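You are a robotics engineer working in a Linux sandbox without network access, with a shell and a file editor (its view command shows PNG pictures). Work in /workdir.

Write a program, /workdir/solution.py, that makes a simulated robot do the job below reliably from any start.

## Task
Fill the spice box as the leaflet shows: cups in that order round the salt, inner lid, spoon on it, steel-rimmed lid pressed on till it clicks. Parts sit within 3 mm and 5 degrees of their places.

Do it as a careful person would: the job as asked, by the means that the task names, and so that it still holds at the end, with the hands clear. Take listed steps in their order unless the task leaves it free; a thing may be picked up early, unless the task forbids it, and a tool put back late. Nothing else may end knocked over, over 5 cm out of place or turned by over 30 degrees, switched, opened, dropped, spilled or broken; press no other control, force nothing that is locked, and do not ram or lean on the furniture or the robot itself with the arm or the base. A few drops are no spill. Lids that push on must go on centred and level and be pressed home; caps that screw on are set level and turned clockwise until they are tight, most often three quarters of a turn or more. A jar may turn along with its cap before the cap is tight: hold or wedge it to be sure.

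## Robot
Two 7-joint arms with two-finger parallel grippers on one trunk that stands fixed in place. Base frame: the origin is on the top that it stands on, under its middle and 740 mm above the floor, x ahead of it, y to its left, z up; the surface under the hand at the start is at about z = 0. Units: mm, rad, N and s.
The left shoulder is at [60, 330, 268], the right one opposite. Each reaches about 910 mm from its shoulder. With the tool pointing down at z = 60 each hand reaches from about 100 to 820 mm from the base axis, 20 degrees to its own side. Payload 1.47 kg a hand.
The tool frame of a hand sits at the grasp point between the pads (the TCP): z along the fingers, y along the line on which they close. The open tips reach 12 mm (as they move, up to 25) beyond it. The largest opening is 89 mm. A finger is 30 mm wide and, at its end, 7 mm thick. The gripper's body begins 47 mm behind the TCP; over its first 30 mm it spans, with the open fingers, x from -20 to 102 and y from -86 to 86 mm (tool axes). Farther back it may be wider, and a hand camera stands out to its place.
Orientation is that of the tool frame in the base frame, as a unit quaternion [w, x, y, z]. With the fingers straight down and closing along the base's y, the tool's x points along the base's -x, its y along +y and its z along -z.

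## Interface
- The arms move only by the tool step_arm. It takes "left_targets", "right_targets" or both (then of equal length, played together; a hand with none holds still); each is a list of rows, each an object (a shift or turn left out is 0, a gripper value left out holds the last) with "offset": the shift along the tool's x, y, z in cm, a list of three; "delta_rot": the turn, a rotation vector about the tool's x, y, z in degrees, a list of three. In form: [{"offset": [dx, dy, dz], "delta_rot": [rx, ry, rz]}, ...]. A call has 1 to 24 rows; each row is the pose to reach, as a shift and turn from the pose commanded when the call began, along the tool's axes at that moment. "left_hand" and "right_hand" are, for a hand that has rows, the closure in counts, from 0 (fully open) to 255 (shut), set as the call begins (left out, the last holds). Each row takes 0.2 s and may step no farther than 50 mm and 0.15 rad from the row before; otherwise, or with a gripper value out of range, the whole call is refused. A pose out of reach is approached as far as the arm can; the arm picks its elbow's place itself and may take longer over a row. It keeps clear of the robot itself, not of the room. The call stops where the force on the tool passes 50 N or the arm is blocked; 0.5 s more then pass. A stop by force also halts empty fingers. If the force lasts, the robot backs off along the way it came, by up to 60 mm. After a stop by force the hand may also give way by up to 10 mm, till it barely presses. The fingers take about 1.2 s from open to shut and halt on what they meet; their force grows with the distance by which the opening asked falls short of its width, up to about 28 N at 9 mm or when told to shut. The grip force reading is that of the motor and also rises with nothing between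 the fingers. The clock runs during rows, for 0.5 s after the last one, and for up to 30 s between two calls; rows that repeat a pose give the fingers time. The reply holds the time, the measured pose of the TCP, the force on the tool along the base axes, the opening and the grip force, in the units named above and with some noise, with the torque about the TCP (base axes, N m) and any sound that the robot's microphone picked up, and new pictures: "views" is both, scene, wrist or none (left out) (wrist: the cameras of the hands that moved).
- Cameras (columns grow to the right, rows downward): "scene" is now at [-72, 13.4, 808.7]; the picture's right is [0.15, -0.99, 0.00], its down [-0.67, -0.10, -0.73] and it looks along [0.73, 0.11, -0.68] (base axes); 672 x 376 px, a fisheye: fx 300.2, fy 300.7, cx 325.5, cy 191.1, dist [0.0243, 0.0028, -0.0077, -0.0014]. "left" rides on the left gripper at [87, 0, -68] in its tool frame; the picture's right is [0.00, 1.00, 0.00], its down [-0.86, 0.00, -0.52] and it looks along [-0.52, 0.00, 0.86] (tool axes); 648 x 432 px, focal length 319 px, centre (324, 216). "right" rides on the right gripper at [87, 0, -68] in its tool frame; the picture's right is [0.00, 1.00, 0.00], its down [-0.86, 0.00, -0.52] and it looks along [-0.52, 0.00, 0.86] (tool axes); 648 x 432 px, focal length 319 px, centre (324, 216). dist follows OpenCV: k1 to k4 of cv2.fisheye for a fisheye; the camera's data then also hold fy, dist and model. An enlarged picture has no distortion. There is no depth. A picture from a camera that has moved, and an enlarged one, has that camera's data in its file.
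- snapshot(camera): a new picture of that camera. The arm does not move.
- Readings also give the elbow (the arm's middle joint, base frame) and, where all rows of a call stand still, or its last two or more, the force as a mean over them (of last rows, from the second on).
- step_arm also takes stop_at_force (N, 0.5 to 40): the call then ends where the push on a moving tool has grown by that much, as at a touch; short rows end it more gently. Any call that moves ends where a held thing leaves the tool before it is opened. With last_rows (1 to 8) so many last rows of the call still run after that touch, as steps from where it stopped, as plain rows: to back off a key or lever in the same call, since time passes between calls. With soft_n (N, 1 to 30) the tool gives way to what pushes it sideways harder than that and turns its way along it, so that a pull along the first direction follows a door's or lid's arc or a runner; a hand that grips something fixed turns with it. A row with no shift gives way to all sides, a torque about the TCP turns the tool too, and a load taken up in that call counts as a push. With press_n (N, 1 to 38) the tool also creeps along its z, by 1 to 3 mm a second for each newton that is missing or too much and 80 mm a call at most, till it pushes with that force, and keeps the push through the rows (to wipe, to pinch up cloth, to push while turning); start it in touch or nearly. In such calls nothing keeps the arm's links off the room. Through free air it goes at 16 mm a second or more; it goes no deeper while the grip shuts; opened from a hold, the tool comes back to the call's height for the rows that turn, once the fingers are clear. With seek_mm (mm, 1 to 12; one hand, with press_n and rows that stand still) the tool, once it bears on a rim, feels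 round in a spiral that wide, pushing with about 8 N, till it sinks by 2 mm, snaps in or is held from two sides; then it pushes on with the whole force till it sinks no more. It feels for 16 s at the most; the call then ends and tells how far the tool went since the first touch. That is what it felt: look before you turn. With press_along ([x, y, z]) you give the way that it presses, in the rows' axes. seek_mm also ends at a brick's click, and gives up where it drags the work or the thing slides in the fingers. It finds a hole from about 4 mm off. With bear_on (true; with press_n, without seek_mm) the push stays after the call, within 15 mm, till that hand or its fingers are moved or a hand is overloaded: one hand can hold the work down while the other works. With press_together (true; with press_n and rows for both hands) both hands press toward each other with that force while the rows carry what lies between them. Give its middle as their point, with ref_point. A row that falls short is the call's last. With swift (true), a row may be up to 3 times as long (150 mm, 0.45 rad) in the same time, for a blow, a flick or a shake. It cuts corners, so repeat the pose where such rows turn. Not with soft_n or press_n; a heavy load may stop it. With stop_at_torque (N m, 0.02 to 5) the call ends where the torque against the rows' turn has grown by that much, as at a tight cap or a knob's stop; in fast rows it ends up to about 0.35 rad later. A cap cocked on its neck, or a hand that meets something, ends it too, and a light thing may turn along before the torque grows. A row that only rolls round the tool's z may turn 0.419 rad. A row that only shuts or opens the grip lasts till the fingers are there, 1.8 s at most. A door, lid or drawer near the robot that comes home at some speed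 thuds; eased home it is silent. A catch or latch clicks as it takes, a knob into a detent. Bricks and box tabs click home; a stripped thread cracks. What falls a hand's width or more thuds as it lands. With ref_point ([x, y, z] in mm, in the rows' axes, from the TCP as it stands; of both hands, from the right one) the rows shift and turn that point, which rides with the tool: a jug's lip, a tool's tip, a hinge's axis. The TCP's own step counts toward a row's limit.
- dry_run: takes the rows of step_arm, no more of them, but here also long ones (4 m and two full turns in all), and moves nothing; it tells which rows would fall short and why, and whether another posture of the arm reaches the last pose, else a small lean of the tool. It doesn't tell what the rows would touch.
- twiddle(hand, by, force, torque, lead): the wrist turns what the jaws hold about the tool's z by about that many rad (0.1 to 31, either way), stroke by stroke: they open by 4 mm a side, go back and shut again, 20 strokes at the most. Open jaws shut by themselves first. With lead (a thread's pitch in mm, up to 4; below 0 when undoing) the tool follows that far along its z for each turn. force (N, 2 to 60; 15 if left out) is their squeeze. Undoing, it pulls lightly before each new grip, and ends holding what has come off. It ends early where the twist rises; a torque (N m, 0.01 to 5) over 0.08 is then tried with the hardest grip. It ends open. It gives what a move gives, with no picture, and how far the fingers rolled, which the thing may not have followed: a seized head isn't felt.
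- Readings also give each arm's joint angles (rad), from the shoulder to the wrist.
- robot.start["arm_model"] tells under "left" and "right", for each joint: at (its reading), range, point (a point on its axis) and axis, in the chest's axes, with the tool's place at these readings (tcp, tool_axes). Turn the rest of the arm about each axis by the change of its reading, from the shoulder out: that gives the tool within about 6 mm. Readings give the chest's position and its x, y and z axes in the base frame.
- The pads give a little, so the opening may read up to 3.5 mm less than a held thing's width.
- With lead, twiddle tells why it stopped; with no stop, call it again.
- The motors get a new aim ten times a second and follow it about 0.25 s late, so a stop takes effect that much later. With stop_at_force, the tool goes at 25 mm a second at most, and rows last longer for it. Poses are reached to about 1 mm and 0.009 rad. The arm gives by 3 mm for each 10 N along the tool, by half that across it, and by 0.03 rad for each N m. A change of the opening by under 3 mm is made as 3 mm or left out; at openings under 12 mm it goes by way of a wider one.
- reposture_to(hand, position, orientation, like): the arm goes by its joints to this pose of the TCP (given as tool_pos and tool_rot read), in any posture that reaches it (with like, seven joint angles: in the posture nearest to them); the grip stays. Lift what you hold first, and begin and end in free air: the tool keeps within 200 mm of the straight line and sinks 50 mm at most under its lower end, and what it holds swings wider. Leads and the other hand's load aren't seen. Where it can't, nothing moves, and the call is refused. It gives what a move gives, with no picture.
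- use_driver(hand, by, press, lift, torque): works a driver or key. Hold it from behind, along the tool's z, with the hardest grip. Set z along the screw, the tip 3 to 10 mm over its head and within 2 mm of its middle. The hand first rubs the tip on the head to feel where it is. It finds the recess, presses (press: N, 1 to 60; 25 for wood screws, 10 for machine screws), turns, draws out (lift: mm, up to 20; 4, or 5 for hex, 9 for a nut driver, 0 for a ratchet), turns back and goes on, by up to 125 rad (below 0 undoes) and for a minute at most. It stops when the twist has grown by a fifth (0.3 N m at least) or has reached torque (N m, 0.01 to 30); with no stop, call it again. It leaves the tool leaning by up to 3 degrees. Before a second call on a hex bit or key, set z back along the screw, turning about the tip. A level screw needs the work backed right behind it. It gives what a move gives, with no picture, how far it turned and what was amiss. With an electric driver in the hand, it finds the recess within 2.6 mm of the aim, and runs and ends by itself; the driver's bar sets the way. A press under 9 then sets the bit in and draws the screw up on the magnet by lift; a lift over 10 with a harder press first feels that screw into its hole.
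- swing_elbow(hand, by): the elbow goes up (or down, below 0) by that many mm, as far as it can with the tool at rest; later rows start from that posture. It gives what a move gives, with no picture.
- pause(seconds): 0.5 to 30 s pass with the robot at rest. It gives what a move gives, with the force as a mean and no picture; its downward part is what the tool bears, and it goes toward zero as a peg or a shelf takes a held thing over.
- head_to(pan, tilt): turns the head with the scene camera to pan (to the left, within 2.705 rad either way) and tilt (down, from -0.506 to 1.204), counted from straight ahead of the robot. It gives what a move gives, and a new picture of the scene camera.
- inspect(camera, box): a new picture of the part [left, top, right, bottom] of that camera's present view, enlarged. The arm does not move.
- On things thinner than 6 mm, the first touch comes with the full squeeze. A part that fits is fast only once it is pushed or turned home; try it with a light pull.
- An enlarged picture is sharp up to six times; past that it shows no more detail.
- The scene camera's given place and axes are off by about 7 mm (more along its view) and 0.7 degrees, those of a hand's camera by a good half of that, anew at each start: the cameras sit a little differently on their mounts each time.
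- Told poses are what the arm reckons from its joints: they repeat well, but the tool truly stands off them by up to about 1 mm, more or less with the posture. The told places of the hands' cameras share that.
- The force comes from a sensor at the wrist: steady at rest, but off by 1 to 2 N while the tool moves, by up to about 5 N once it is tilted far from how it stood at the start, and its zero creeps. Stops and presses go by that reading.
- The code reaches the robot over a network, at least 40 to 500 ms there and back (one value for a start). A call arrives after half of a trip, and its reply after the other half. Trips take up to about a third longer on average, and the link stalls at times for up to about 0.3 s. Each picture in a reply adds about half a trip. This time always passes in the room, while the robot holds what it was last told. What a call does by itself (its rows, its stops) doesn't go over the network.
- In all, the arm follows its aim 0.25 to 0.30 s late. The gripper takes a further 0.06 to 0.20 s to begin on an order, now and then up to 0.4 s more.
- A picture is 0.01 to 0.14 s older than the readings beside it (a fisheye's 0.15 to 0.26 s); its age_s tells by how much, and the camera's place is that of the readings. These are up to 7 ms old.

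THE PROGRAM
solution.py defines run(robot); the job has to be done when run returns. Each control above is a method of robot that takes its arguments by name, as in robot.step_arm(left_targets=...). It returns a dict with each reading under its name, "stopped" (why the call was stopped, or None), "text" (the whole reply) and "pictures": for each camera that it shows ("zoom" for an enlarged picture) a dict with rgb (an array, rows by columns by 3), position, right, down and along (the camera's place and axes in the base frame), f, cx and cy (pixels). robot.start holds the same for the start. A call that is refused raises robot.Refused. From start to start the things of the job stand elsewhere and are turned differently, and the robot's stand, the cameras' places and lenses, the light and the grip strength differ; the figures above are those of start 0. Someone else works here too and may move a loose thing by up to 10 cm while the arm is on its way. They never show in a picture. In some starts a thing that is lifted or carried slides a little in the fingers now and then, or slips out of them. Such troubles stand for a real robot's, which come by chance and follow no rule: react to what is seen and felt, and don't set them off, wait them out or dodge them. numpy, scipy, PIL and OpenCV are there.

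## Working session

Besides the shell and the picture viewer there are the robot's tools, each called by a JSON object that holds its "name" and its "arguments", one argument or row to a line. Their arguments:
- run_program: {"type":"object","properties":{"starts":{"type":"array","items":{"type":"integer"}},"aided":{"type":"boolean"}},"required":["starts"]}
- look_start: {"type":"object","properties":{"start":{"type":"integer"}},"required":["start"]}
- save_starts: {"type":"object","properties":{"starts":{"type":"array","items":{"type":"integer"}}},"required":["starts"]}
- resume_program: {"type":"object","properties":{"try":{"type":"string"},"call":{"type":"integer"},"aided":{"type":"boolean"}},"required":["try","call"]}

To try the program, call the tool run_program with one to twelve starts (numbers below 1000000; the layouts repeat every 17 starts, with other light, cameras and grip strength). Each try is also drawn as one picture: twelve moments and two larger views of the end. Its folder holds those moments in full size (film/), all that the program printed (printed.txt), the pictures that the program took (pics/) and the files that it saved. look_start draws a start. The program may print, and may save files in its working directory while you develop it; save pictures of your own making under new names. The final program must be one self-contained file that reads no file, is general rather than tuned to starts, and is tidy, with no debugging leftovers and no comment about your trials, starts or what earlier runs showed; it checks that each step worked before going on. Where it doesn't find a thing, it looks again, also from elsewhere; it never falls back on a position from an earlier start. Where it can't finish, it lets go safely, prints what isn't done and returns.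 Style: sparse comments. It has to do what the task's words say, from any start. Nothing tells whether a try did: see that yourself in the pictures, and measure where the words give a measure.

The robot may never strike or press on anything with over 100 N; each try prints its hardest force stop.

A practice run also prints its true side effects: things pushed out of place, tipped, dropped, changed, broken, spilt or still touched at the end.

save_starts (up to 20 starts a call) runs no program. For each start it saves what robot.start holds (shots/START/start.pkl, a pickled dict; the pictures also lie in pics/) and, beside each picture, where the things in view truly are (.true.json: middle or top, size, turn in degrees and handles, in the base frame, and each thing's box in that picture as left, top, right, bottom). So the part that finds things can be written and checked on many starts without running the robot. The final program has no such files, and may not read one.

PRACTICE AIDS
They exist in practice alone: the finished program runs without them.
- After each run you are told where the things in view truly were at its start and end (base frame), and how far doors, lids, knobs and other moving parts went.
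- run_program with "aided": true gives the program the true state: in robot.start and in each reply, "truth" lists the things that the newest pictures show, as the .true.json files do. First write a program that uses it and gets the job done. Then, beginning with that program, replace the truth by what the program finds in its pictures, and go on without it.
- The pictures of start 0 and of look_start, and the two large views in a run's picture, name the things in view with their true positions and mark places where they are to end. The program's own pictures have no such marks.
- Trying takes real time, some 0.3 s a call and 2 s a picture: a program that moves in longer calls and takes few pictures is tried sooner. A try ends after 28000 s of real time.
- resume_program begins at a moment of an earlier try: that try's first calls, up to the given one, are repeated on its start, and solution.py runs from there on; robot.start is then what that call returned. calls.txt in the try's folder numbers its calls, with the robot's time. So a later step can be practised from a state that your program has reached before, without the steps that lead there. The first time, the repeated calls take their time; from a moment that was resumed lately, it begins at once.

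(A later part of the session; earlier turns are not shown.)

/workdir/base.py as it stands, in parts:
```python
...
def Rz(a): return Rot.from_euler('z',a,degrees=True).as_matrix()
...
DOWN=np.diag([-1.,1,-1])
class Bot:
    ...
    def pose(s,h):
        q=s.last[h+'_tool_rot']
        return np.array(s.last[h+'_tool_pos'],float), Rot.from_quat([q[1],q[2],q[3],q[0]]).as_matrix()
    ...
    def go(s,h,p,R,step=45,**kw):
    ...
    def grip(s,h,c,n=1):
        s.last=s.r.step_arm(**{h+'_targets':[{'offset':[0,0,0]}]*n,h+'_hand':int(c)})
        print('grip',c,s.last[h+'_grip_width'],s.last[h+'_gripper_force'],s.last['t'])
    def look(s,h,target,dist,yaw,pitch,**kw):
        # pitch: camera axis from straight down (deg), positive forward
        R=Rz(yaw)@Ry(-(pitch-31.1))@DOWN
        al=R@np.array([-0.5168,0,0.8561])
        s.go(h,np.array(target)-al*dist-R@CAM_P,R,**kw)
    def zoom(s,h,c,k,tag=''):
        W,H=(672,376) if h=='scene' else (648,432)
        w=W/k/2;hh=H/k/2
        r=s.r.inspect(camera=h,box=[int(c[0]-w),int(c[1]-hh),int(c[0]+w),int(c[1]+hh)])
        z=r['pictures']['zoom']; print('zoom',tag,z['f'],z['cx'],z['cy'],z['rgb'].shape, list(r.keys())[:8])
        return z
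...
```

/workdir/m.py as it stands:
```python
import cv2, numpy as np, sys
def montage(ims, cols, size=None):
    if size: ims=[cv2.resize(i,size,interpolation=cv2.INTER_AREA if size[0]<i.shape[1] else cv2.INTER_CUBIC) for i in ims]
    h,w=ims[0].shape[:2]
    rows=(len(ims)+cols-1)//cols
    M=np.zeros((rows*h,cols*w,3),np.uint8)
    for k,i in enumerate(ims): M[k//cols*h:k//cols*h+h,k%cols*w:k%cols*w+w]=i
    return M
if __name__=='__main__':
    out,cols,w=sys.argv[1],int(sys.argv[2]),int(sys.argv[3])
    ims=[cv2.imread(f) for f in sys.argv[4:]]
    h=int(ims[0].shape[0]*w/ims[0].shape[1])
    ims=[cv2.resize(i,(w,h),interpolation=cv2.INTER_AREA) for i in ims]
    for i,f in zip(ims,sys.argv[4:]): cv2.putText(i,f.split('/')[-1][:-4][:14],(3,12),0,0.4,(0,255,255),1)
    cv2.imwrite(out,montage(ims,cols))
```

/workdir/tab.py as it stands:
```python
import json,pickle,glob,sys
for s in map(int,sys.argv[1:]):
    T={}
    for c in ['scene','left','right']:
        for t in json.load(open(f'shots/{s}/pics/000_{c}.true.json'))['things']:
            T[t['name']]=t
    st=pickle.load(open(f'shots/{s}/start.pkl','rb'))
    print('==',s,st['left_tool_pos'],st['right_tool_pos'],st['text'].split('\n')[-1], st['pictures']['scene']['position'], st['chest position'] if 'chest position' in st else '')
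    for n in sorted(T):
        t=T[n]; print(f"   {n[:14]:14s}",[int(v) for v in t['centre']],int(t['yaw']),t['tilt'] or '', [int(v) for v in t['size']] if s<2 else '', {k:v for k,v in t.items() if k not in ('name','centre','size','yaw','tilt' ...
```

View /workdir/v.png

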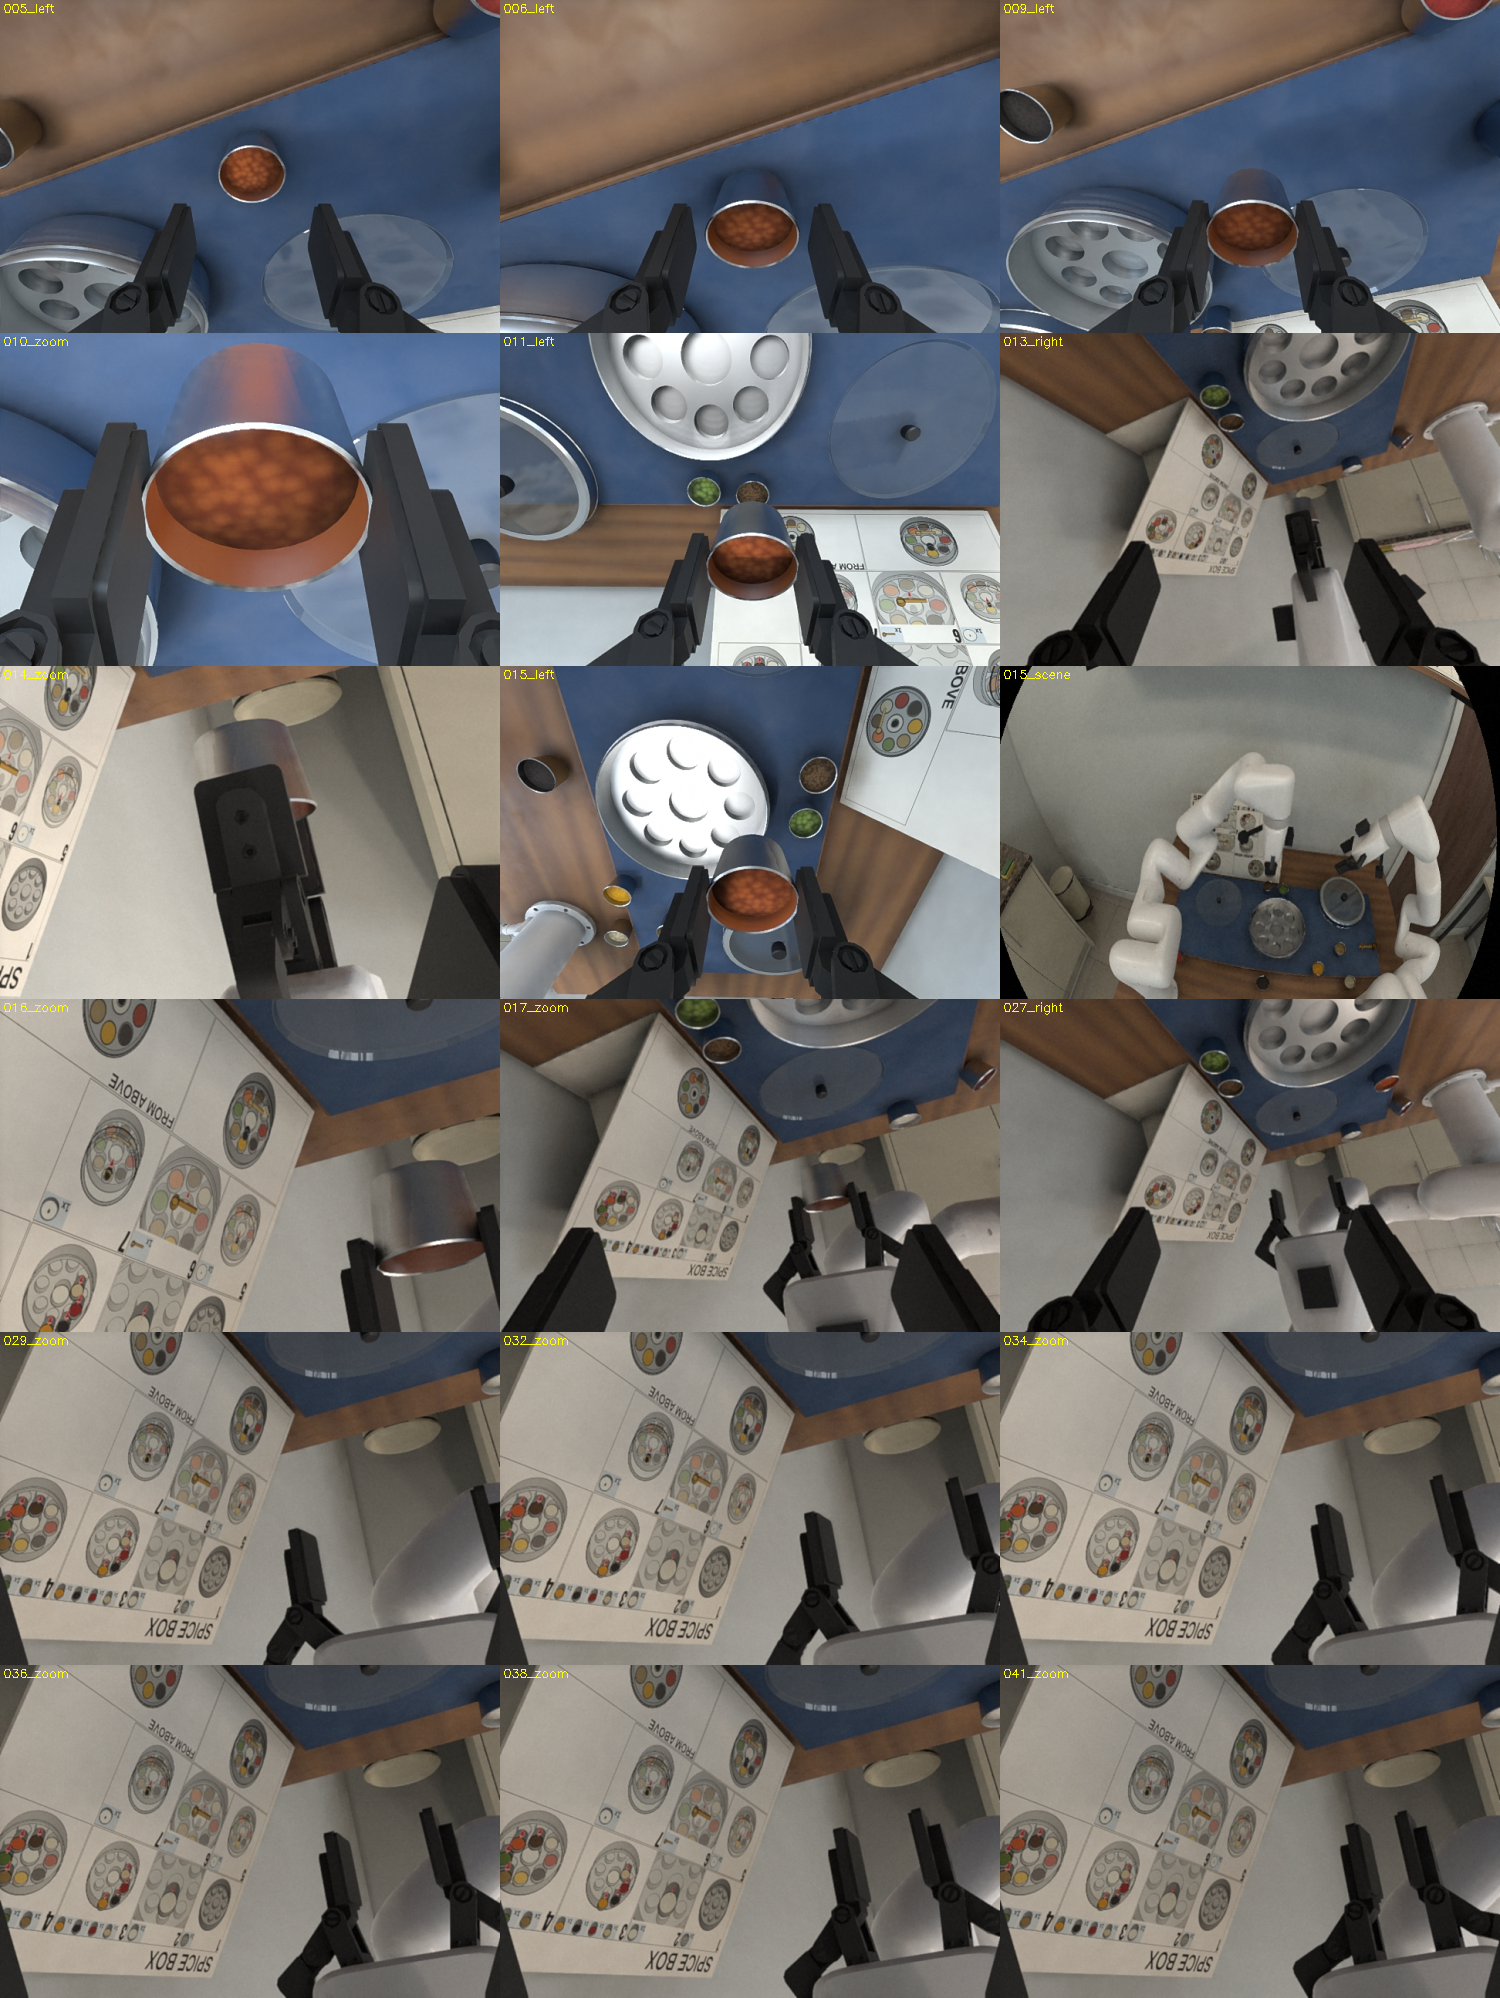

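```bash
cd /workdir; cat > util.py <<'E'
import cv2,json,numpy as np
def load(f):
    j=json.load(open(f[:-3]+'json'))
    p={k:(np.array(v) if isinstance(v,list) else v) for k,v in j.items()}
    p['rgb']=cv2.imread(f)[...,::-1].copy(); return p
def proj(pic,P):
    d=np.asarray(P,float)-pic['position']
    z=d@pic['along']
    return np.stack([pic['cx']+pic['f']*(d@pic['right'])/z, pic['cy']+pic['f']*(d@pic['down'])/z],-1)
def plane(pic,o,u,v,ur,vr,S,grid=10):
    a,b=np.meshgrid(np.arange(ur[0],ur[1],1/S),np.arange(vr[0],vr[1],1/S))
    q=proj(pic,np.array(o)+a[...,None]*np.array(u)+b[...,None]*np.array(v)).astype('f4')
    im=cv2.remap(pic['rgb'][...,::-1],q[...,0],q[...,1],cv2.INTER_CUBIC)
    im=(255*(im/255.)**0.6).astype('u1')
    if grid:
        for t in range(int(np.ceil(ur[0]/grid))*grid,int(ur[1])+1,grid):
            for s in range(int(np.ceil(vr[0]/grid))*grid,int(vr[1])+1,grid):
                cv2.circle(im,(int((t-ur[0])*S),int((s-vr[0])*S)),1,(0,255,255),-1)
            cv2.putText(im,str(t),(int((t-ur[0])*S)-5,10),0,.35,(0,255,255))
        for s in range(int(np.ceil(vr[0]/grid))*grid,int(vr[1])+1,grid): cv2.putText(im,str(s),(0,int((s-vr[0])*S)+3),0,.35,(0,255,255))
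    return im
E
python3 - <<'E'
from util import *
from base import Rz,DOWN
p=load('runs/005_start0/pics/010_zoom.png')
R=Rz(-20)@DOWN; o=np.array([237,145.8,149.3])
a=plane(p,o+15*R[:,0],R[:,1],R[:,2],(-45,45),(-30,35),8,5)
b=plane(p,o+0*R[:,0],R[:,1],R[:,2],(-45,45),(-10,55),8,5)
cv2.imwrite('v.png',np.hstack([a,b]))
E
```

```text
(no output)
```

View /workdir/v.png

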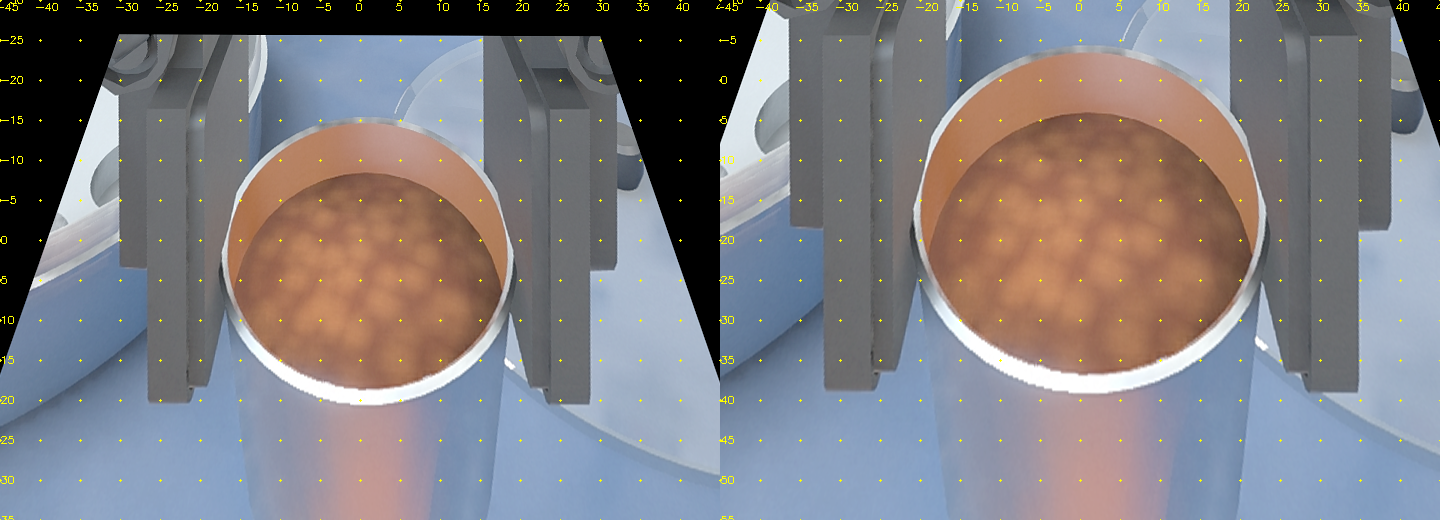

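```bash
cd /workdir; python3 - <<'E'
import pickle,numpy as np
np.set_printoptions(precision=3,suppress=True,linewidth=150)
from scipy.spatial.transform import Rotation as Rot
for s in (0,1,5):
  st=pickle.load(open(f'shots/{s}/start.pkl','rb'))
  for h in ('left','right'):
    m=st['arm_model'][h]
    P=np.array(m['point']);A=np.array(m['axis']);q=-np.array(m['at'])
    R=np.eye(3);t=np.zeros(3);Ps=[];As=[]
    for i in range(7):
        Ps.append(R@P[i]+t);As.append(R@A[i])
        Ri=Rot.from_rotvec(A[i]/np.linalg.norm(A[i])*q[i]).as_matrix()
        t=t+R@(P[i]-Ri@P[i]);R=R@Ri
    if s==0: print(np.c_[Ps,As]); 
    print(h,R@m['tcp']+t,(R@np.array(m['tool_axes']).T).T.ravel())
E
```

```text
[[ 60.    330.      0.      0.      0.     -1.   ]
 [ 60.    330.      0.      0.      1.      0.   ]
 [ 60.025 330.01  293.014   0.     -0.     -1.   ]
 [112.518 329.986 293.013   0.      1.     -0.   ]
 [ 34.976 329.979 635.482   0.      0.     -1.   ]
 [ 34.976 329.979 635.482   0.      1.     -0.   ]
 [-40.992 330.031 732.446   0.     -0.     -1.   ]]
left [-40.939 330.007 882.246] [-1.  0. -0. -0. -1.  0. -0.  0.  1.]
[[  60.    -330.       0.       0.       0.       1.   ]
 [  60.    -330.       0.       0.       1.       0.   ]
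 [  59.98  -330.     293.014   -0.       0.       1.   ]
 [ 112.485 -330.029  293.054    0.       1.      -0.   ]
 [  34.934 -329.959  635.562   -0.       0.       1.   ]
 [  34.934 -329.959  635.562   -0.       1.      -0.   ]
 [ -41.016 -329.982  732.612   -0.       0.       1.   ]]
right [ -40.978 -330.017  882.412] [-1. -0. -0.  0. -1.  0. -0.  0.  1.]
left [-40.996 330.013 882.315] [-1.  0. -0. -0. -1. -0. -0. -0.  1.]
right [ -40.815 -330.052  882.357] [-1. -0.  0. -0. -1.  0.  0.  0.  1.]
left [-40.924 329.934 882.261] [-1. -0.  0.  0. -1. -0.  0. -0.  1.]
right [ -40.934 -329.982  882.342] [-1.  0. -0. -0. -1.  0. -0.  0.  1.]
```

```bash
cd /workdir; cat base.py > solution.py; cat >> solution.py <<'E'
def quat(R):
    q=Rot.from_matrix(R).as_quat(); return [float(q[3]),float(q[0]),float(q[1]),float(q[2])]
def run(robot):
    b=Bot(robot)
    T={t['name']:t for t in robot.start['truth']}
    c=np.array(T['round spice box']['centre'])
    r=robot.dry_run(right_targets=[{'offset':[0,0,0],'delta_rot':[0,0,60]},{'offset':[0,0,0],'delta_rot':[0,0,-60]},{'offset':[-40,0,20],'delta_rot':[0,0,-60]},{'offset':[35,-20,30],'delta_rot':[0,0,-60]}])
    print({k:v for k,v in r.items() if k not in('truth',)})
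    out=[]
    for h,o,sg in (('right','left',-1),('left','right',1)):
        b.last=robot.reposture_to(hand=o,position=[380,-sg*480,330],orientation=quat(Rz(180)@DOWN),like=[0.3*0,-0.3,0,1.9,0,1.3,0])
        print(b.last['text'])
        b.last=robot.reposture_to(hand=h,position=[340,c[1]+sg*100,300],orientation=quat(Rz(180)@DOWN),like=[0.6,-0.3,0,1.9,0,1.3,0])
        print(b.last[h+'_joint angles'],b.last['t'])
        for yaw,pitch,dist in ((180,0,300),(90,10,260),(270,10,260),(135,40,250),(225,40,250),(180+sg*100,55,250)):
            b.look(h,c+[0,0,10],dist,yaw,pitch,views='wrist')
            z=b.zoom(h,(324,216),1.5)
            out.append((h,b.pose(h),b.last['pictures'][h],z))
    pickle.dump((c,out),open('box.pkl','wb'))
E
```

```text
(no output)
```

{"name": "run_program", "arguments": {
  "starts": [0],
  "aided": true
}}

```text
start 0: the program ran to its end; ended at 64 s after 31 calls; force stops 0; side effects: none; picture: runs/006_start0/film.png
truly, at the start (base frame, mm): round spice box middle [340.0, -50.0, 37.0], turned -90.0 degrees; turmeric cup middle [215.0, -207.0, 29.0], turned 28.0 degrees; mustard seed cup middle [156.0, -17.0, 17.0], turned -114.0 degrees; chilli powder cup middle [184.0, 297.0, 23.0], turned -128.0 degrees; urad dal cup middle [179.0, -331.0, 17.0], turned 117.0 degrees; cumin seed cup middle [500.0, 0.0, 29.0], turned -90.0 degrees; red lentil cup middle [237.0, 146.0, 29.0], turned 2.0 degrees; cardamom cup middle [495.0, -65.0, 29.0], turned -103.0 degrees; coriander seed cup middle [286.0, -295.0, 29.0], turned 171.0 degrees; salt cup middle [301.0, 358.0, 29.0], turned 158.0 degrees; flat inner lid middle [420.0, 195.0, 22.0], turned -90.0 degrees; brass spice spoon middle [308.0, -428.0, 26.0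], turned -90.0 degrees; deep window lid middle [485.0, -332.0, 36.0], turned 22.0 degrees; spice box leaflet middle [646.0, 161.0, 133.0], turned -90.0 degrees; blue work board middle [370.0, -50.0, 10.0], turned -90.0 degrees
truly, at the end (base frame, mm): round spice box middle [340.0, -50.0, 37.0], turned -90.0 degrees; turmeric cup middle [215.0, -207.0, 29.0], turned 28.0 degrees; mustard seed cup middle [156.0, -17.0, 17.0], turned -114.0 degrees; chilli powder cup middle [184.0, 297.0, 23.0], turned -128.0 degrees; urad dal cup middle [179.0, -331.0, 17.0], turned 117.0 degrees; cumin seed cup middle [500.0, 0.0, 29.0], turned -90.0 degrees; red lentil cup middle [237.0, 146.0, 29.0], turned 2.0 degrees; cardamom cup middle [495.0, -65.0, 29.0], turned -103.0 degrees; coriander seed cup middle [286.0, -295.0, 29.0], turned 171.0 degrees; flat inner lid middle [420.0, 195.0, 22.0], turned -90.0 degrees; brass spice spoon middle [308.0, -428.0, 26.0], turned -90.0 degrees; deep window lid middle [485.0, -332.0, 36.0], turned 22.0 degrees; blue work board middle [370.0, -50.0, 10.0], turned -90.0 degrees; spice box leaflet middle [646.0, 161.0, 133.0], turned -90.0 degrees
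0 (432, 648, 3) ['stopped', 'text', '1.50 times; it has an f, cx and cy of its own', 'truth', 'pictures']
right err [-0.3 -1.  -1.2] 0.2 [0.265, -0.62, 0.183, 2.859, 0.679, 0.761, 1.702] [-0.1, -0.5, 0.3]
zoom  478.5 324.0 216.0 (432, 648, 3) ['stopped', 'text', '1.50 times; it has an f, cx and cy of its own', 'truth', 'pictures']
t: 36.7
left_tool_pos: [379.9, 479.6, 329.8]
left_tool_rot: [0.001, 1.0, 0.0, 0.002]
left_wrist_force: [-0.1, -0.2, 0.1]
left_torque: [0.03, -0.03, 0.01]
left_grip_width: 88.7
left_gripper_force: 0.1
left_joint angles: [-0.127, -0.445, -0.248, 2.164, -0.103, 1.408, -0.335]
left_elbow: [-21.1, 333.4, 554.0]
right_tool_pos: [380.1, -480.3, 330.3]
right_tool_rot: [0.0, 1.0, 0.0, 0.001]
right_wrist_force: [0.1, -0.1, 0.1]
right_torque: [0.02, 0.01, 0.0]
right_grip_width: 88.7
right_gripper_force: 0.1
right_joint angles: [-0.119, -0.442, -0.253, 2.159, -0.108, 1.412, -0.332]
right_elbow: [-19.9, -334.0, 555.1]
chest position: [0.0, -0.0, 268.0]
chest axes: [[1.0, -0.0001, 0.0], [0.0001, 1.0, 0.0], [0.0, 0.0, 1.0]]
head pan, tilt: [0.152, 0.745]
[0.087, -0.349, 0.597, 2.119, 0.197, 1.321, 0.607] 39.4
left err [-0.3 -0.2 -0.1] 0.44 [0.009, -0.513, 1.093, 2.358, -0.035, 0.771, 1.122] [-2.1, -0.1, 0.0]
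zoom  478.5 324.0 216.0 (432, 648, 3) ['stopped', 'text', '1.50 times; it has an f, cx and cy of its own', 'truth', 'pictures']
left err [-1.1 -0.5  0.3] 0.49 [0.702, -0.175, 0.138, 2.382, 0.429, 0.688, -1.025] [0.7, -0.1, 0.4]
zoom  478.5 324.0 216.0 (432, 648, 3) ['stopped', 'text', '1.50 times; it has an f, cx and cy of its own', 'truth', 'pictures']
left err [0.3 0.8 0.3] 0.3 [0.459, 0.389, 0.695, 1.662, -0.387, 1.538, 2.813] [-1.2, -0.2, -0.7]
zoom  478.5 324.0 216.0 (432, 648, 3) ['stopped', 'text', '1.50 times; it has an f, cx and cy of its own', 'truth', 'pictures']
left err [ 0.2 -0.  -0.3] 0.33 [0.086, 0.632, 1.07, 1.628, -0.503, 1.37, 0.469] [-0.1, -0.1, -0.1]
zoom  478.5 324.0 216.0 (432, 648, 3) ['stopped', 'text', '1.50 times; it has an f, cx and cy of its own', 'truth', 'pictures']
left err [-0.1 -0.1 -0.1] 0.41 [-0.281, 0.084, 1.035, 2.124, 0.098, 0.983, 1.489] [0.7, -0.3, 0.1]
zoom  478.5 324.0 216.0 (432, 648, 3) ['stopped', 'text', '1.50 times; it has an f, cx and cy of its own', 'truth', 'pictures']
left err [0.7 0.5 0.8] 0.18 [-0.141, -0.555, 0.853, 2.662, 1.038, 0.806, 1.705] [0.4, -0.2, 0.5]
zoom  478.5 324.0 216.0 (432, 648, 3) ['stopped', 'text', '1.50 times; it has an f, cx and cy of its own', 'truth', 'pictures']
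```

```bash
cd /workdir; head -3 runs/006_start0/printed.txt | cut -c1-1800; ls runs/006_start0; cd runs/006_start0/pics;  python3 /workdir/m.py /workdir/v.png 4 400 *zoom.png
```

```text
{'stopped': None, 'text': 'right hand would fall short: row 3, 4 (row 3: joint 7 at its end (1 is at the shoulder); short by 371.0 mm and 0.0 rad; no clear posture reaches the last pose from here)', 'right hand would fall short': 'row 3, 4 (row 3: joint 7 at its end (1 is at the shoulder); short by 371.0 mm and 0.0 rad; no clear posture reaches the last pose from here)', 'pictures': {}}
t: 3.6
left_tool_pos: [379.9, 479.8, 329.9]
box.pkl
calls.txt
film
film.png
pics
printed.txt
solution.py
```

View /workdir/v.png

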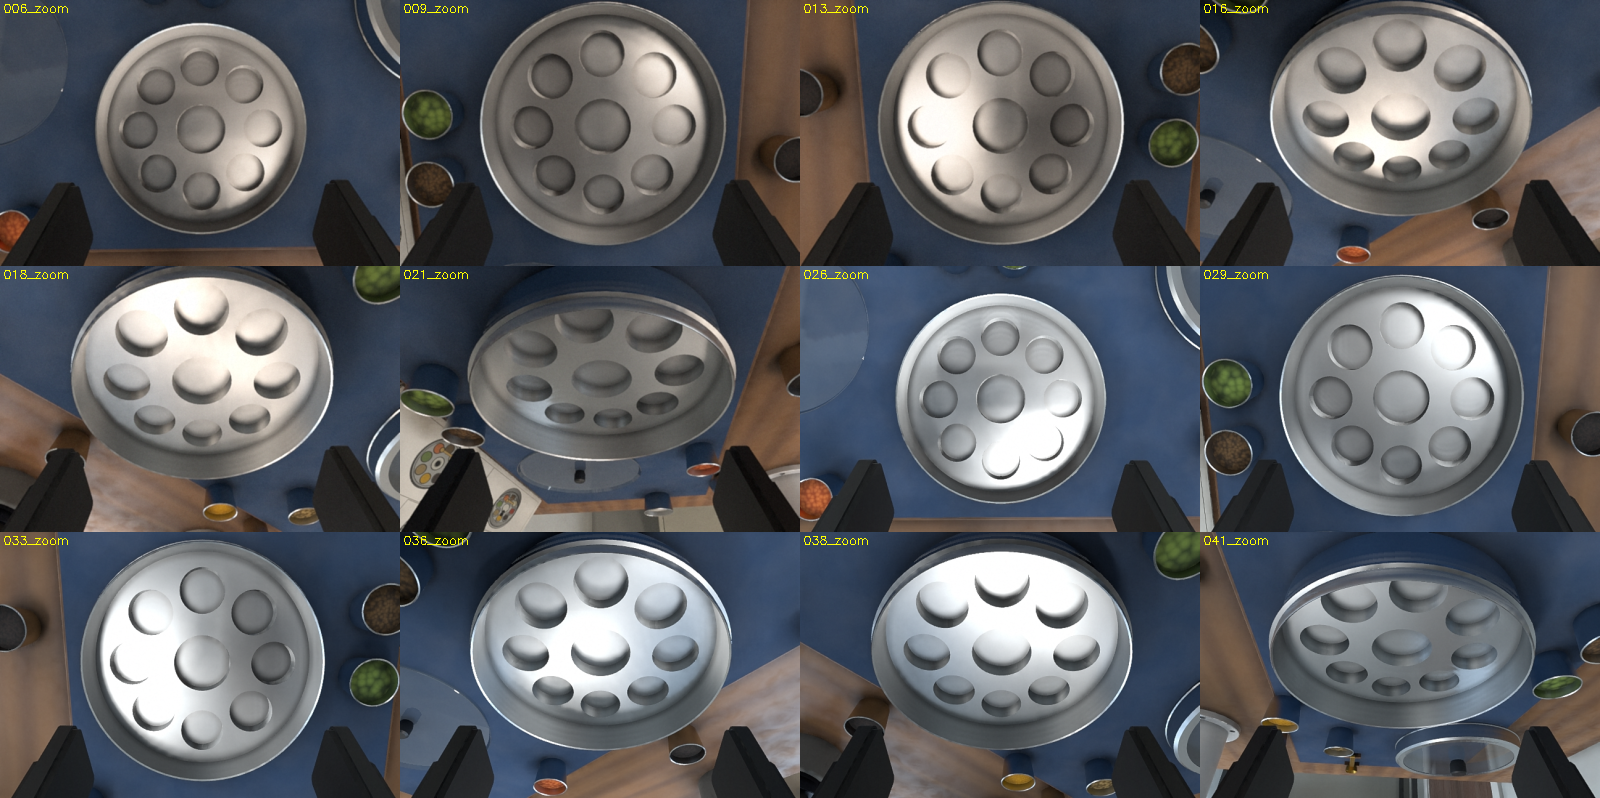

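```bash
cd /workdir; cat > fitbox.py <<'E'
import pickle,numpy as np,cv2,sys
from scipy.spatial.transform import Rotation as Rot
from scipy.optimize import least_squares
from scipy.ndimage import map_coordinates,gaussian_filter
from util import proj
np.set_printoptions(precision=2,suppress=True,linewidth=150)
c,out=pickle.load(open('runs/006_start0/box.pkl','rb'))
def corr(p,e):
    M=np.array([p['right'],p['down'],p['along']]).T
    M2=M@Rot.from_rotvec(np.radians(e[3:6])).as_matrix()
    return dict(p,position=p['position']+M@e[:3],right=M2[:,0],down=M2[:,1],along=M2[:,2])
th=np.linspace(0,2*np.pi,48,endpoint=False); TH=np.linspace(0,2*np.pi,180,endpoint=False)
def model(g):
    x,y,yaw,R,rw,rc,zt,rr,zr=g
    P=[];T=[];K=[]
    for k in range(10):
        if k<8: a=np.radians(yaw+45*k); o=[x+R*np.cos(a),y+R*np.sin(a),zt];r=rw;t=th
        elif k==8: o=[x,y,zt];r=rc;t=th
        else: o=[x,y,zr];r=rr;t=TH
        n=np.c_[np.cos(t),np.sin(t),0*t]
        P.append(o+r*n);T.append(n);K+= [k]*len(t)
    return np.vstack(P),np.vstack(T),np.array(K)
def meas(p,P,N,K,w):
    q=proj(p,P); t=proj(p,P+np.cross([0,0,1],N)*.1)-q; t/=np.linalg.norm(t,axis=1)[:,None]; n=np.c_[t[:,1],-t[:,0]]
    s=np.sign(((proj(p,P+N*.1)-q)*n).sum(1)); n*=s[:,None]
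    d=np.arange(-w,w+.01,.25)
    X=q[:,None]+d[None,:,None]*n[:,None]
    v=map_coordinates(p['g'],[X[...,1],X[...,0]],order=1)
    gr=np.gradient(v,axis=1)*4
    sc=np.where((K==9)[:,None],-gr,abs(gr))
    k=sc.argmax(1); ok=(sc.max(1)>3)&(k>0)&(k<len(d)-1)
    view=P-p['position']; view/=np.linalg.norm(view,axis=1)[:,None]
    ok&=~((K==9)&((view*N).sum(1)<0.1))
    return X[range(len(k)),k],n,ok
for h in ('right','left'):
    V=[dict(z,g=gaussian_filter(z['rgb'].astype(float)@[.5,.4,.1],.7)) for hh,_,_,z in out if hh==h]
    x=np.r_[340,-50,0,67,20,26,28,104,62,np.zeros(6)]
    for w in (9,7,5,4,3,2.5,2,2):
        P,N,K=model(x[:9]); M=[meas(corr(p,x[9:]),P,N,K,w) for p in V]
        def res(x):
            P=model(x[:9])[0]
            return np.concatenate([((proj(corr(p,x[9:]),P)-m[0])*m[1]).sum(1)[m[2]] for p,m in zip(V,M)]+[x[9:12]/4,x[12:]/.4])
        r=least_squares(res,x,loss='cauchy',f_scale=max(.3,w/6)); x=r.x
    print(h,x,np.median(abs(r.fun)))
    if h=='left':
        from util import plane
        for i in (3,5):
            p=corr(V[i],x[9:]); u=p['right'].copy();u[2]=0;u/=np.linalg.norm(u)
            pickle.dump((x,[corr(p,x[9:]) for p in V]),open('boxfit.pkl','wb'))
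E
python3 fitbox.py
```

```text
right [340.12 -49.42  -0.28  67.28  20.7   26.67  29.79 102.64  61.91   0.48   3.23  -2.09   0.04  -0.31   0.84] 0.2500165152197201
left [339.91 -49.49  -0.02  67.73  20.89  26.94  30.37 103.05  63.07  -0.13  -1.21  -5.67  -0.12  -0.3   -0.08] 0.2480384615770195
```

```bash
cd /workdir
cat base.py > solution.py; cat >> solution.py <<'E'
def quat(R):
    q=Rot.from_matrix(R).as_quat(); return [float(q[3]),float(q[0]),float(q[1]),float(q[2])]
def run(robot):
    b=Bot(robot)
    b.last=robot.reposture_to(hand='left',position=[380,480,330],orientation=quat(Rz(180)@DOWN),like=[0,-0.3,0,1.9,0,1.3,0])
    h='right'
    for r,az in ((110,0),(135,-40),(170,-30)):
      for yaw in (180,135,90,0):
        for like in ([0,-0.3,0,2.9,0,0.5,0],[0,-0.3,0,2.8,2.9,-0.6,0],[0,-0.3,0,2.8,-1.5,0.6,0]):
            p=np.array([60+r*np.cos(np.radians(az)),-330+r*np.sin(np.radians(az)),130])
            R=Rz(yaw+az)@DOWN
            like=list(like); like[0]=float(np.radians(az)); like[6]=float((np.radians(180-yaw)-like[4]+np.pi)%(2*np.pi)-np.pi)
            try:
                b.last=robot.reposture_to(hand=h,position=list(map(float,p)),orientation=quat(R),like=like)
            except robot.Refused as e:
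                print(r,yaw,like[4],'REF',str(e)[:150]); continue
            d=robot.dry_run(right_targets=[{'offset':[0,0,4]},{'offset':[0,0,8.5]},{'offset':[0,0,0]},{'offset':list(map(float,R.T@(np.array([340,-100,130])-p)/10))}])
            print(r,yaw,like[4],b.last[h+'_joint angles'],b.last[h+'_elbow'],b.last['t'],b.last['stopped'],d['text'][:200])
            b.last=robot.reposture_to(hand=h,position=[380,-330,300],orientation=quat(Rz(180)@DOWN),like=[0,-0.3,0,1.9,0,1.3,0])
E
```

```text
(no output)
```

{"name": "run_program", "arguments": {
  "starts": [5]
}}

```text
start 5: the program ran to its end; ended at 103 s after 63 calls; force stops 0; side effects: none; picture: runs/007_start5/film.png
truly, at the start (base frame, mm): round spice box middle [340.0, -150.0, 37.0], turned -90.0 degrees; mustard seed cup middle [234.0, 64.0, 29.0], turned 79.0 degrees; chilli powder cup middle [172.0, 228.0, 17.0], turned 131.0 degrees; urad dal cup middle [181.0, -549.0, 17.0], turned -73.0 degrees; cumin seed cup middle [498.0, -85.0, 29.0], turned 84.0 degrees; red lentil cup middle [160.0, 6.0, 17.0], turned 73.0 degrees; cardamom cup middle [500.0, -200.0, 29.0], turned -90.0 degrees; coriander seed cup middle [207.0, -337.0, 29.0], turned -170.0 degrees; salt cup middle [154.0, 115.0, 17.0], turned -14.0 degrees; flat inner lid middle [420.0, 95.0, 22.0], turned -90.0 degrees; brass spice spoon middle [308.0, -528.0, 26.0], turned -90.0 degrees; deep window lid middle [495.0, -399.0, 36.0], turned -15.0 degrees; spice box leaflet middle [645.0, 50.0, 133.0], turned -90.0 degrees; blue work board middle [370.0, -150.0, 10.0], turned -90.0 degrees
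truly, at the end (base frame, mm): round spice box middle [340.0, -150.0, 37.0], turned -90.0 degrees; turmeric cup middle [151.0, -415.0, 17.0], turned 28.0 degrees; mustard seed cup middle [234.0, 64.0, 29.0], turned 79.0 degrees; chilli powder cup middle [172.0, 228.0, 17.0], turned 131.0 degrees; urad dal cup middle [181.0, -549.0, 17.0], turned -73.0 degrees; cumin seed cup middle [498.0, -85.0, 29.0], turned 84.0 degrees; red lentil cup middle [160.0, 6.0, 17.0], turned 73.0 degrees; cardamom cup middle [500.0, -200.0, 29.0], turned -90.0 degrees; coriander seed cup middle [207.0, -337.0, 29.0], turned -170.0 degrees; salt cup middle [154.0, 115.0, 17.0], turned -14.0 degrees; flat inner lid middle [420.0, 95.0, 22.0], turned -90.0 degrees; brass spice spoon middle [308.0, -528.0, 26.0], turned -90.0 degrees; deep window lid middle [495.0, -399.0, 36.0], turned -15.0 degrees; blue work board middle [370.0, -150.0, 10.0], turned -90.0 degrees
.524, -0.251, 2.815, 2.978, -0.845, -2.869] [-40.9, -309.9, 547.1] 12.4 None every row is in reach
135 180 -1.5 [-0.201, -1.642, -0.557, 3.161, -0.557, 1.628, 0.51] [-235.0, -299.0, 292.0] 19.9 None right hand would fall short: row 1, 2, 3 (row 1: joint 2, 4 at its end (1 is at the shoulder); short by 16.0 mm and 0.0 rad; another posture of the arm reaches the last pose)
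135 135 0 REF it found no way there; nothing moved
135 135 2.9 [-0.459, -0.513, -0.157, 2.815, 3.037, -0.836, -2.187] [-31.9, -293.9, 548.9] 28.7 None right hand would fall short: row 4 (row 4: the arm would meet the robot's body; short by 312.0 mm and 0.0 rad; another posture of the arm reaches the last pose)
135 135 -1.5 [-0.201, -1.644, -0.557, 3.161, -0.555, 1.63, 1.295] [-234.9, -298.1, 291.1] 36.0 None right hand would fall short: row 1, 2, 3, 4 (row 1: joint 2, 4 at its end (1 is at the shoulder); short by 16.0 mm and 0.0 rad; another posture of the arm reaches the last pose)
135 90 0 REF it found no way there; nothing moved
135 90 2.9 REF it found no way there; nothing moved
135 90 -1.5 REF it found no way there; nothing moved
135 0 0 REF it found no way there; nothing moved
135 0 2.9 REF it found no way there; nothing moved
135 0 -1.5 REF it found no way there; nothing moved
170 180 0 [-0.517, -1.211, -0.01, 3.131, -0.01, 1.216, 0.007] [-162.9, -204.1, 419.9] 42.9 None every row is in reach
170 180 2.9 [-0.141, -0.375, -0.286, 2.704, 2.998, -0.806, -2.927] [-2.1, -336.1, 559.1] 49.9 None every row is in reach
170 180 -1.5 [-0.019, -1.325, -0.572, 3.091, -0.567, 1.37, 0.473] [-214.1, -353.1, 382.0] 57.6 None every row is in reach
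170 135 0 [-0.555, -1.211, 0.04, 3.131, 0.04, 1.218, 0.757] [-156.0, -193.2, 419.9] 61.9 None every row is in reach
170 135 2.9 [-0.143, -0.377, -0.288, 2.705, 2.997, -0.805, -2.147] [-2.0, -336.1, 558.9] 69.3 None every row is in reach
170 135 -1.5 [-0.035, -1.328, -0.565, 3.094, -0.559, 1.367, 1.251] [-215.0, -349.0, 382.0] 76.4 None every row is in reach
170 90 0 [-0.567, -1.206, 0.052, 3.129, 0.056, 1.218, 1.532] [-154.0, -189.9, 420.9] 82.2 None every row is in reach
170 90 2.9 [-0.164, -0.382, -0.269, 2.71, 3.002, -0.801, -1.367] [-4.1, -333.9, 558.9] 89.6 None every row is in reach
170 90 -1.5 [0.014, -1.356, -0.611, 3.089, -0.604, 1.398, 2.08] [-217.1, -364.0, 372.9] 98.1 None every row is in reach
170 0 0 REF it found no way there; nothing moved
170 0 2.9 REF it found no way there; nothing moved
170 0 -1.5 REF it found no way there; nothing moved
```

```bash
cd /workdir; cat runs/007*/printed.txt | cut -c1-260
```

```text
110 180 0 REF it found no way there; nothing moved
110 180 2.9 REF it found no way there; nothing moved
110 180 -1.5 REF it found no way there; nothing moved
110 135 0 REF it found no way there; nothing moved
110 135 2.9 REF it found no way there; nothing moved
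110 135 -1.5 REF it found no way there; nothing moved
110 90 0 REF it found no way there; nothing moved
110 90 2.9 REF it found no way there; nothing moved
110 90 -1.5 REF it found no way there; nothing moved
110 0 0 REF it found no way there; nothing moved
110 0 2.9 REF it found no way there; nothing moved
110 0 -1.5 REF it found no way there; nothing moved
135 180 0 REF it found no way there; nothing moved
135 180 2.9 [-0.321, -0.524, -0.251, 2.815, 2.978, -0.845, -2.869] [-40.9, -309.9, 547.1] 12.4 None every row is in reach
135 180 -1.5 [-0.201, -1.642, -0.557, 3.161, -0.557, 1.628, 0.51] [-235.0, -299.0, 292.0] 19.9 None right hand would fall short: row 1, 2, 3 (row 1: joint 2, 4 at its end (1 is at the shoulder); short by 16.0 mm and 0.0 rad; another posture of the arm reaches 
135 135 0 REF it found no way there; nothing moved
135 135 2.9 [-0.459, -0.513, -0.157, 2.815, 3.037, -0.836, -2.187] [-31.9, -293.9, 548.9] 28.7 None right hand would fall short: row 4 (row 4: the arm would meet the robot's body; short by 312.0 mm and 0.0 rad; another posture of the arm reaches the last pose)
135 135 -1.5 [-0.201, -1.644, -0.557, 3.161, -0.555, 1.63, 1.295] [-234.9, -298.1, 291.1] 36.0 None right hand would fall short: row 1, 2, 3, 4 (row 1: joint 2, 4 at its end (1 is at the shoulder); short by 16.0 mm and 0.0 rad; another posture of the arm reach
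135 90 0 REF it found no way there; nothing moved
135 90 2.9 REF it found no way there; nothing moved
135 90 -1.5 REF it found no way there; nothing moved
135 0 0 REF it found no way there; nothing moved
135 0 2.9 REF it found no way there; nothing moved
135 0 -1.5 REF it found no way there; nothing moved
170 180 0 [-0.517, -1.211, -0.01, 3.131, -0.01, 1.216, 0.007] [-162.9, -204.1, 419.9] 42.9 None every row is in reach
170 180 2.9 [-0.141, -0.375, -0.286, 2.704, 2.998, -0.806, -2.927] [-2.1, -336.1, 559.1] 49.9 None every row is in reach
170 180 -1.5 [-0.019, -1.325, -0.572, 3.091, -0.567, 1.37, 0.473] [-214.1, -353.1, 382.0] 57.6 None every row is in reach
170 135 0 [-0.555, -1.211, 0.04, 3.131, 0.04, 1.218, 0.757] [-156.0, -193.2, 419.9] 61.9 None every row is in reach
170 135 2.9 [-0.143, -0.377, -0.288, 2.705, 2.997, -0.805, -2.147] [-2.0, -336.1, 558.9] 69.3 None every row is in reach
170 135 -1.5 [-0.035, -1.328, -0.565, 3.094, -0.559, 1.367, 1.251] [-215.0, -349.0, 382.0] 76.4 None every row is in reach
170 90 0 [-0.567, -1.206, 0.052, 3.129, 0.056, 1.218, 1.532] [-154.0, -189.9, 420.9] 82.2 None every row is in reach
170 90 2.9 [-0.164, -0.382, -0.269, 2.71, 3.002, -0.801, -1.367] [-4.1, -333.9, 558.9] 89.6 None every row is in reach
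170 90 -1.5 [0.014, -1.356, -0.611, 3.089, -0.604, 1.398, 2.08] [-217.1, -364.0, 372.9] 98.1 None every row is in reach
170 0 0 REF it found no way there; nothing moved
170 0 2.9 REF it found no way there; nothing moved
170 0 -1.5 REF it found no way there; nothing moved
```

```bash
cd /workdir
sed -i 's/^        print(h,.err.,np.round(p1-p,1).*$/        if getattr(s,"v",0): print(h,np.round(p1-p,1))/; s/^        print(.grip.,c.*$/        pass/; s/if s.last\[.stopped.\]: print(.STOP.,s.last\[.stopped.\]); break/if s.last["stopped"]: break/' base.py
cat base.py > solution.py; cat >> solution.py <<'E'
def quat(R):
    q=Rot.from_matrix(R).as_quat(); return [float(q[3]),float(q[0]),float(q[1]),float(q[2])]
def run(robot):
    b=Bot(robot)
    b.last=robot.reposture_to(hand='left',position=[380,480,330],orientation=quat(Rz(180)@DOWN),like=[0,-0.3,0,1.9,0,1.3,0])
    h='right'; R=Rz(180)@DOWN
    b.last=robot.reposture_to(hand=h,position=[340,-215,150],orientation=quat(R),like=[0.3,-0.3,0,1.9,0,1.3,0.3])
    R=Rz(270)@DOWN
    for c,z in ((0,30),(75,38),(130,42),(200,43),(235,43)):
        b.go(h,[310,-215,z+3],R); b.grip(h,c)
        b.go(h,[310,-215,z-12],R,step=1.0,stop_at_force=2)
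        r=robot.pause(seconds=0.5)
        print('tip',r[h+'_grip_width'],r[h+'_tool_pos'],r[h+'_wrist_force'],b.last['stopped'] is not None)
    b.grip(h,130); b.go(h,[310,-215,120],R); R=Rz(180)@DOWN; b.go(h,[340,-50,120],R)
    for z in (78,72,67,62,57):
        ys=[]
        for sg in (1,-1):
            b.go(h,[340,-50+sg*62,z],R); b.go(h,[340,-50+sg*63,z],R)
            b.go(h,[340,-50+sg*75,z],R,step=0.6,stop_at_force=1.2)
            r=robot.pause(seconds=0.5)
            T={t['name']:t for t in r['truth']}
            print(z,sg,r[h+'_grip_width'],r[h+'_tool_pos'],r[h+'_wrist_force'],b.last['stopped'] is not None,T['round spice box']['centre'])
    b.go(h,[340,-50,57],R);b.go(h,[340,-50,150],R)
E
```

```text
(no output)
```

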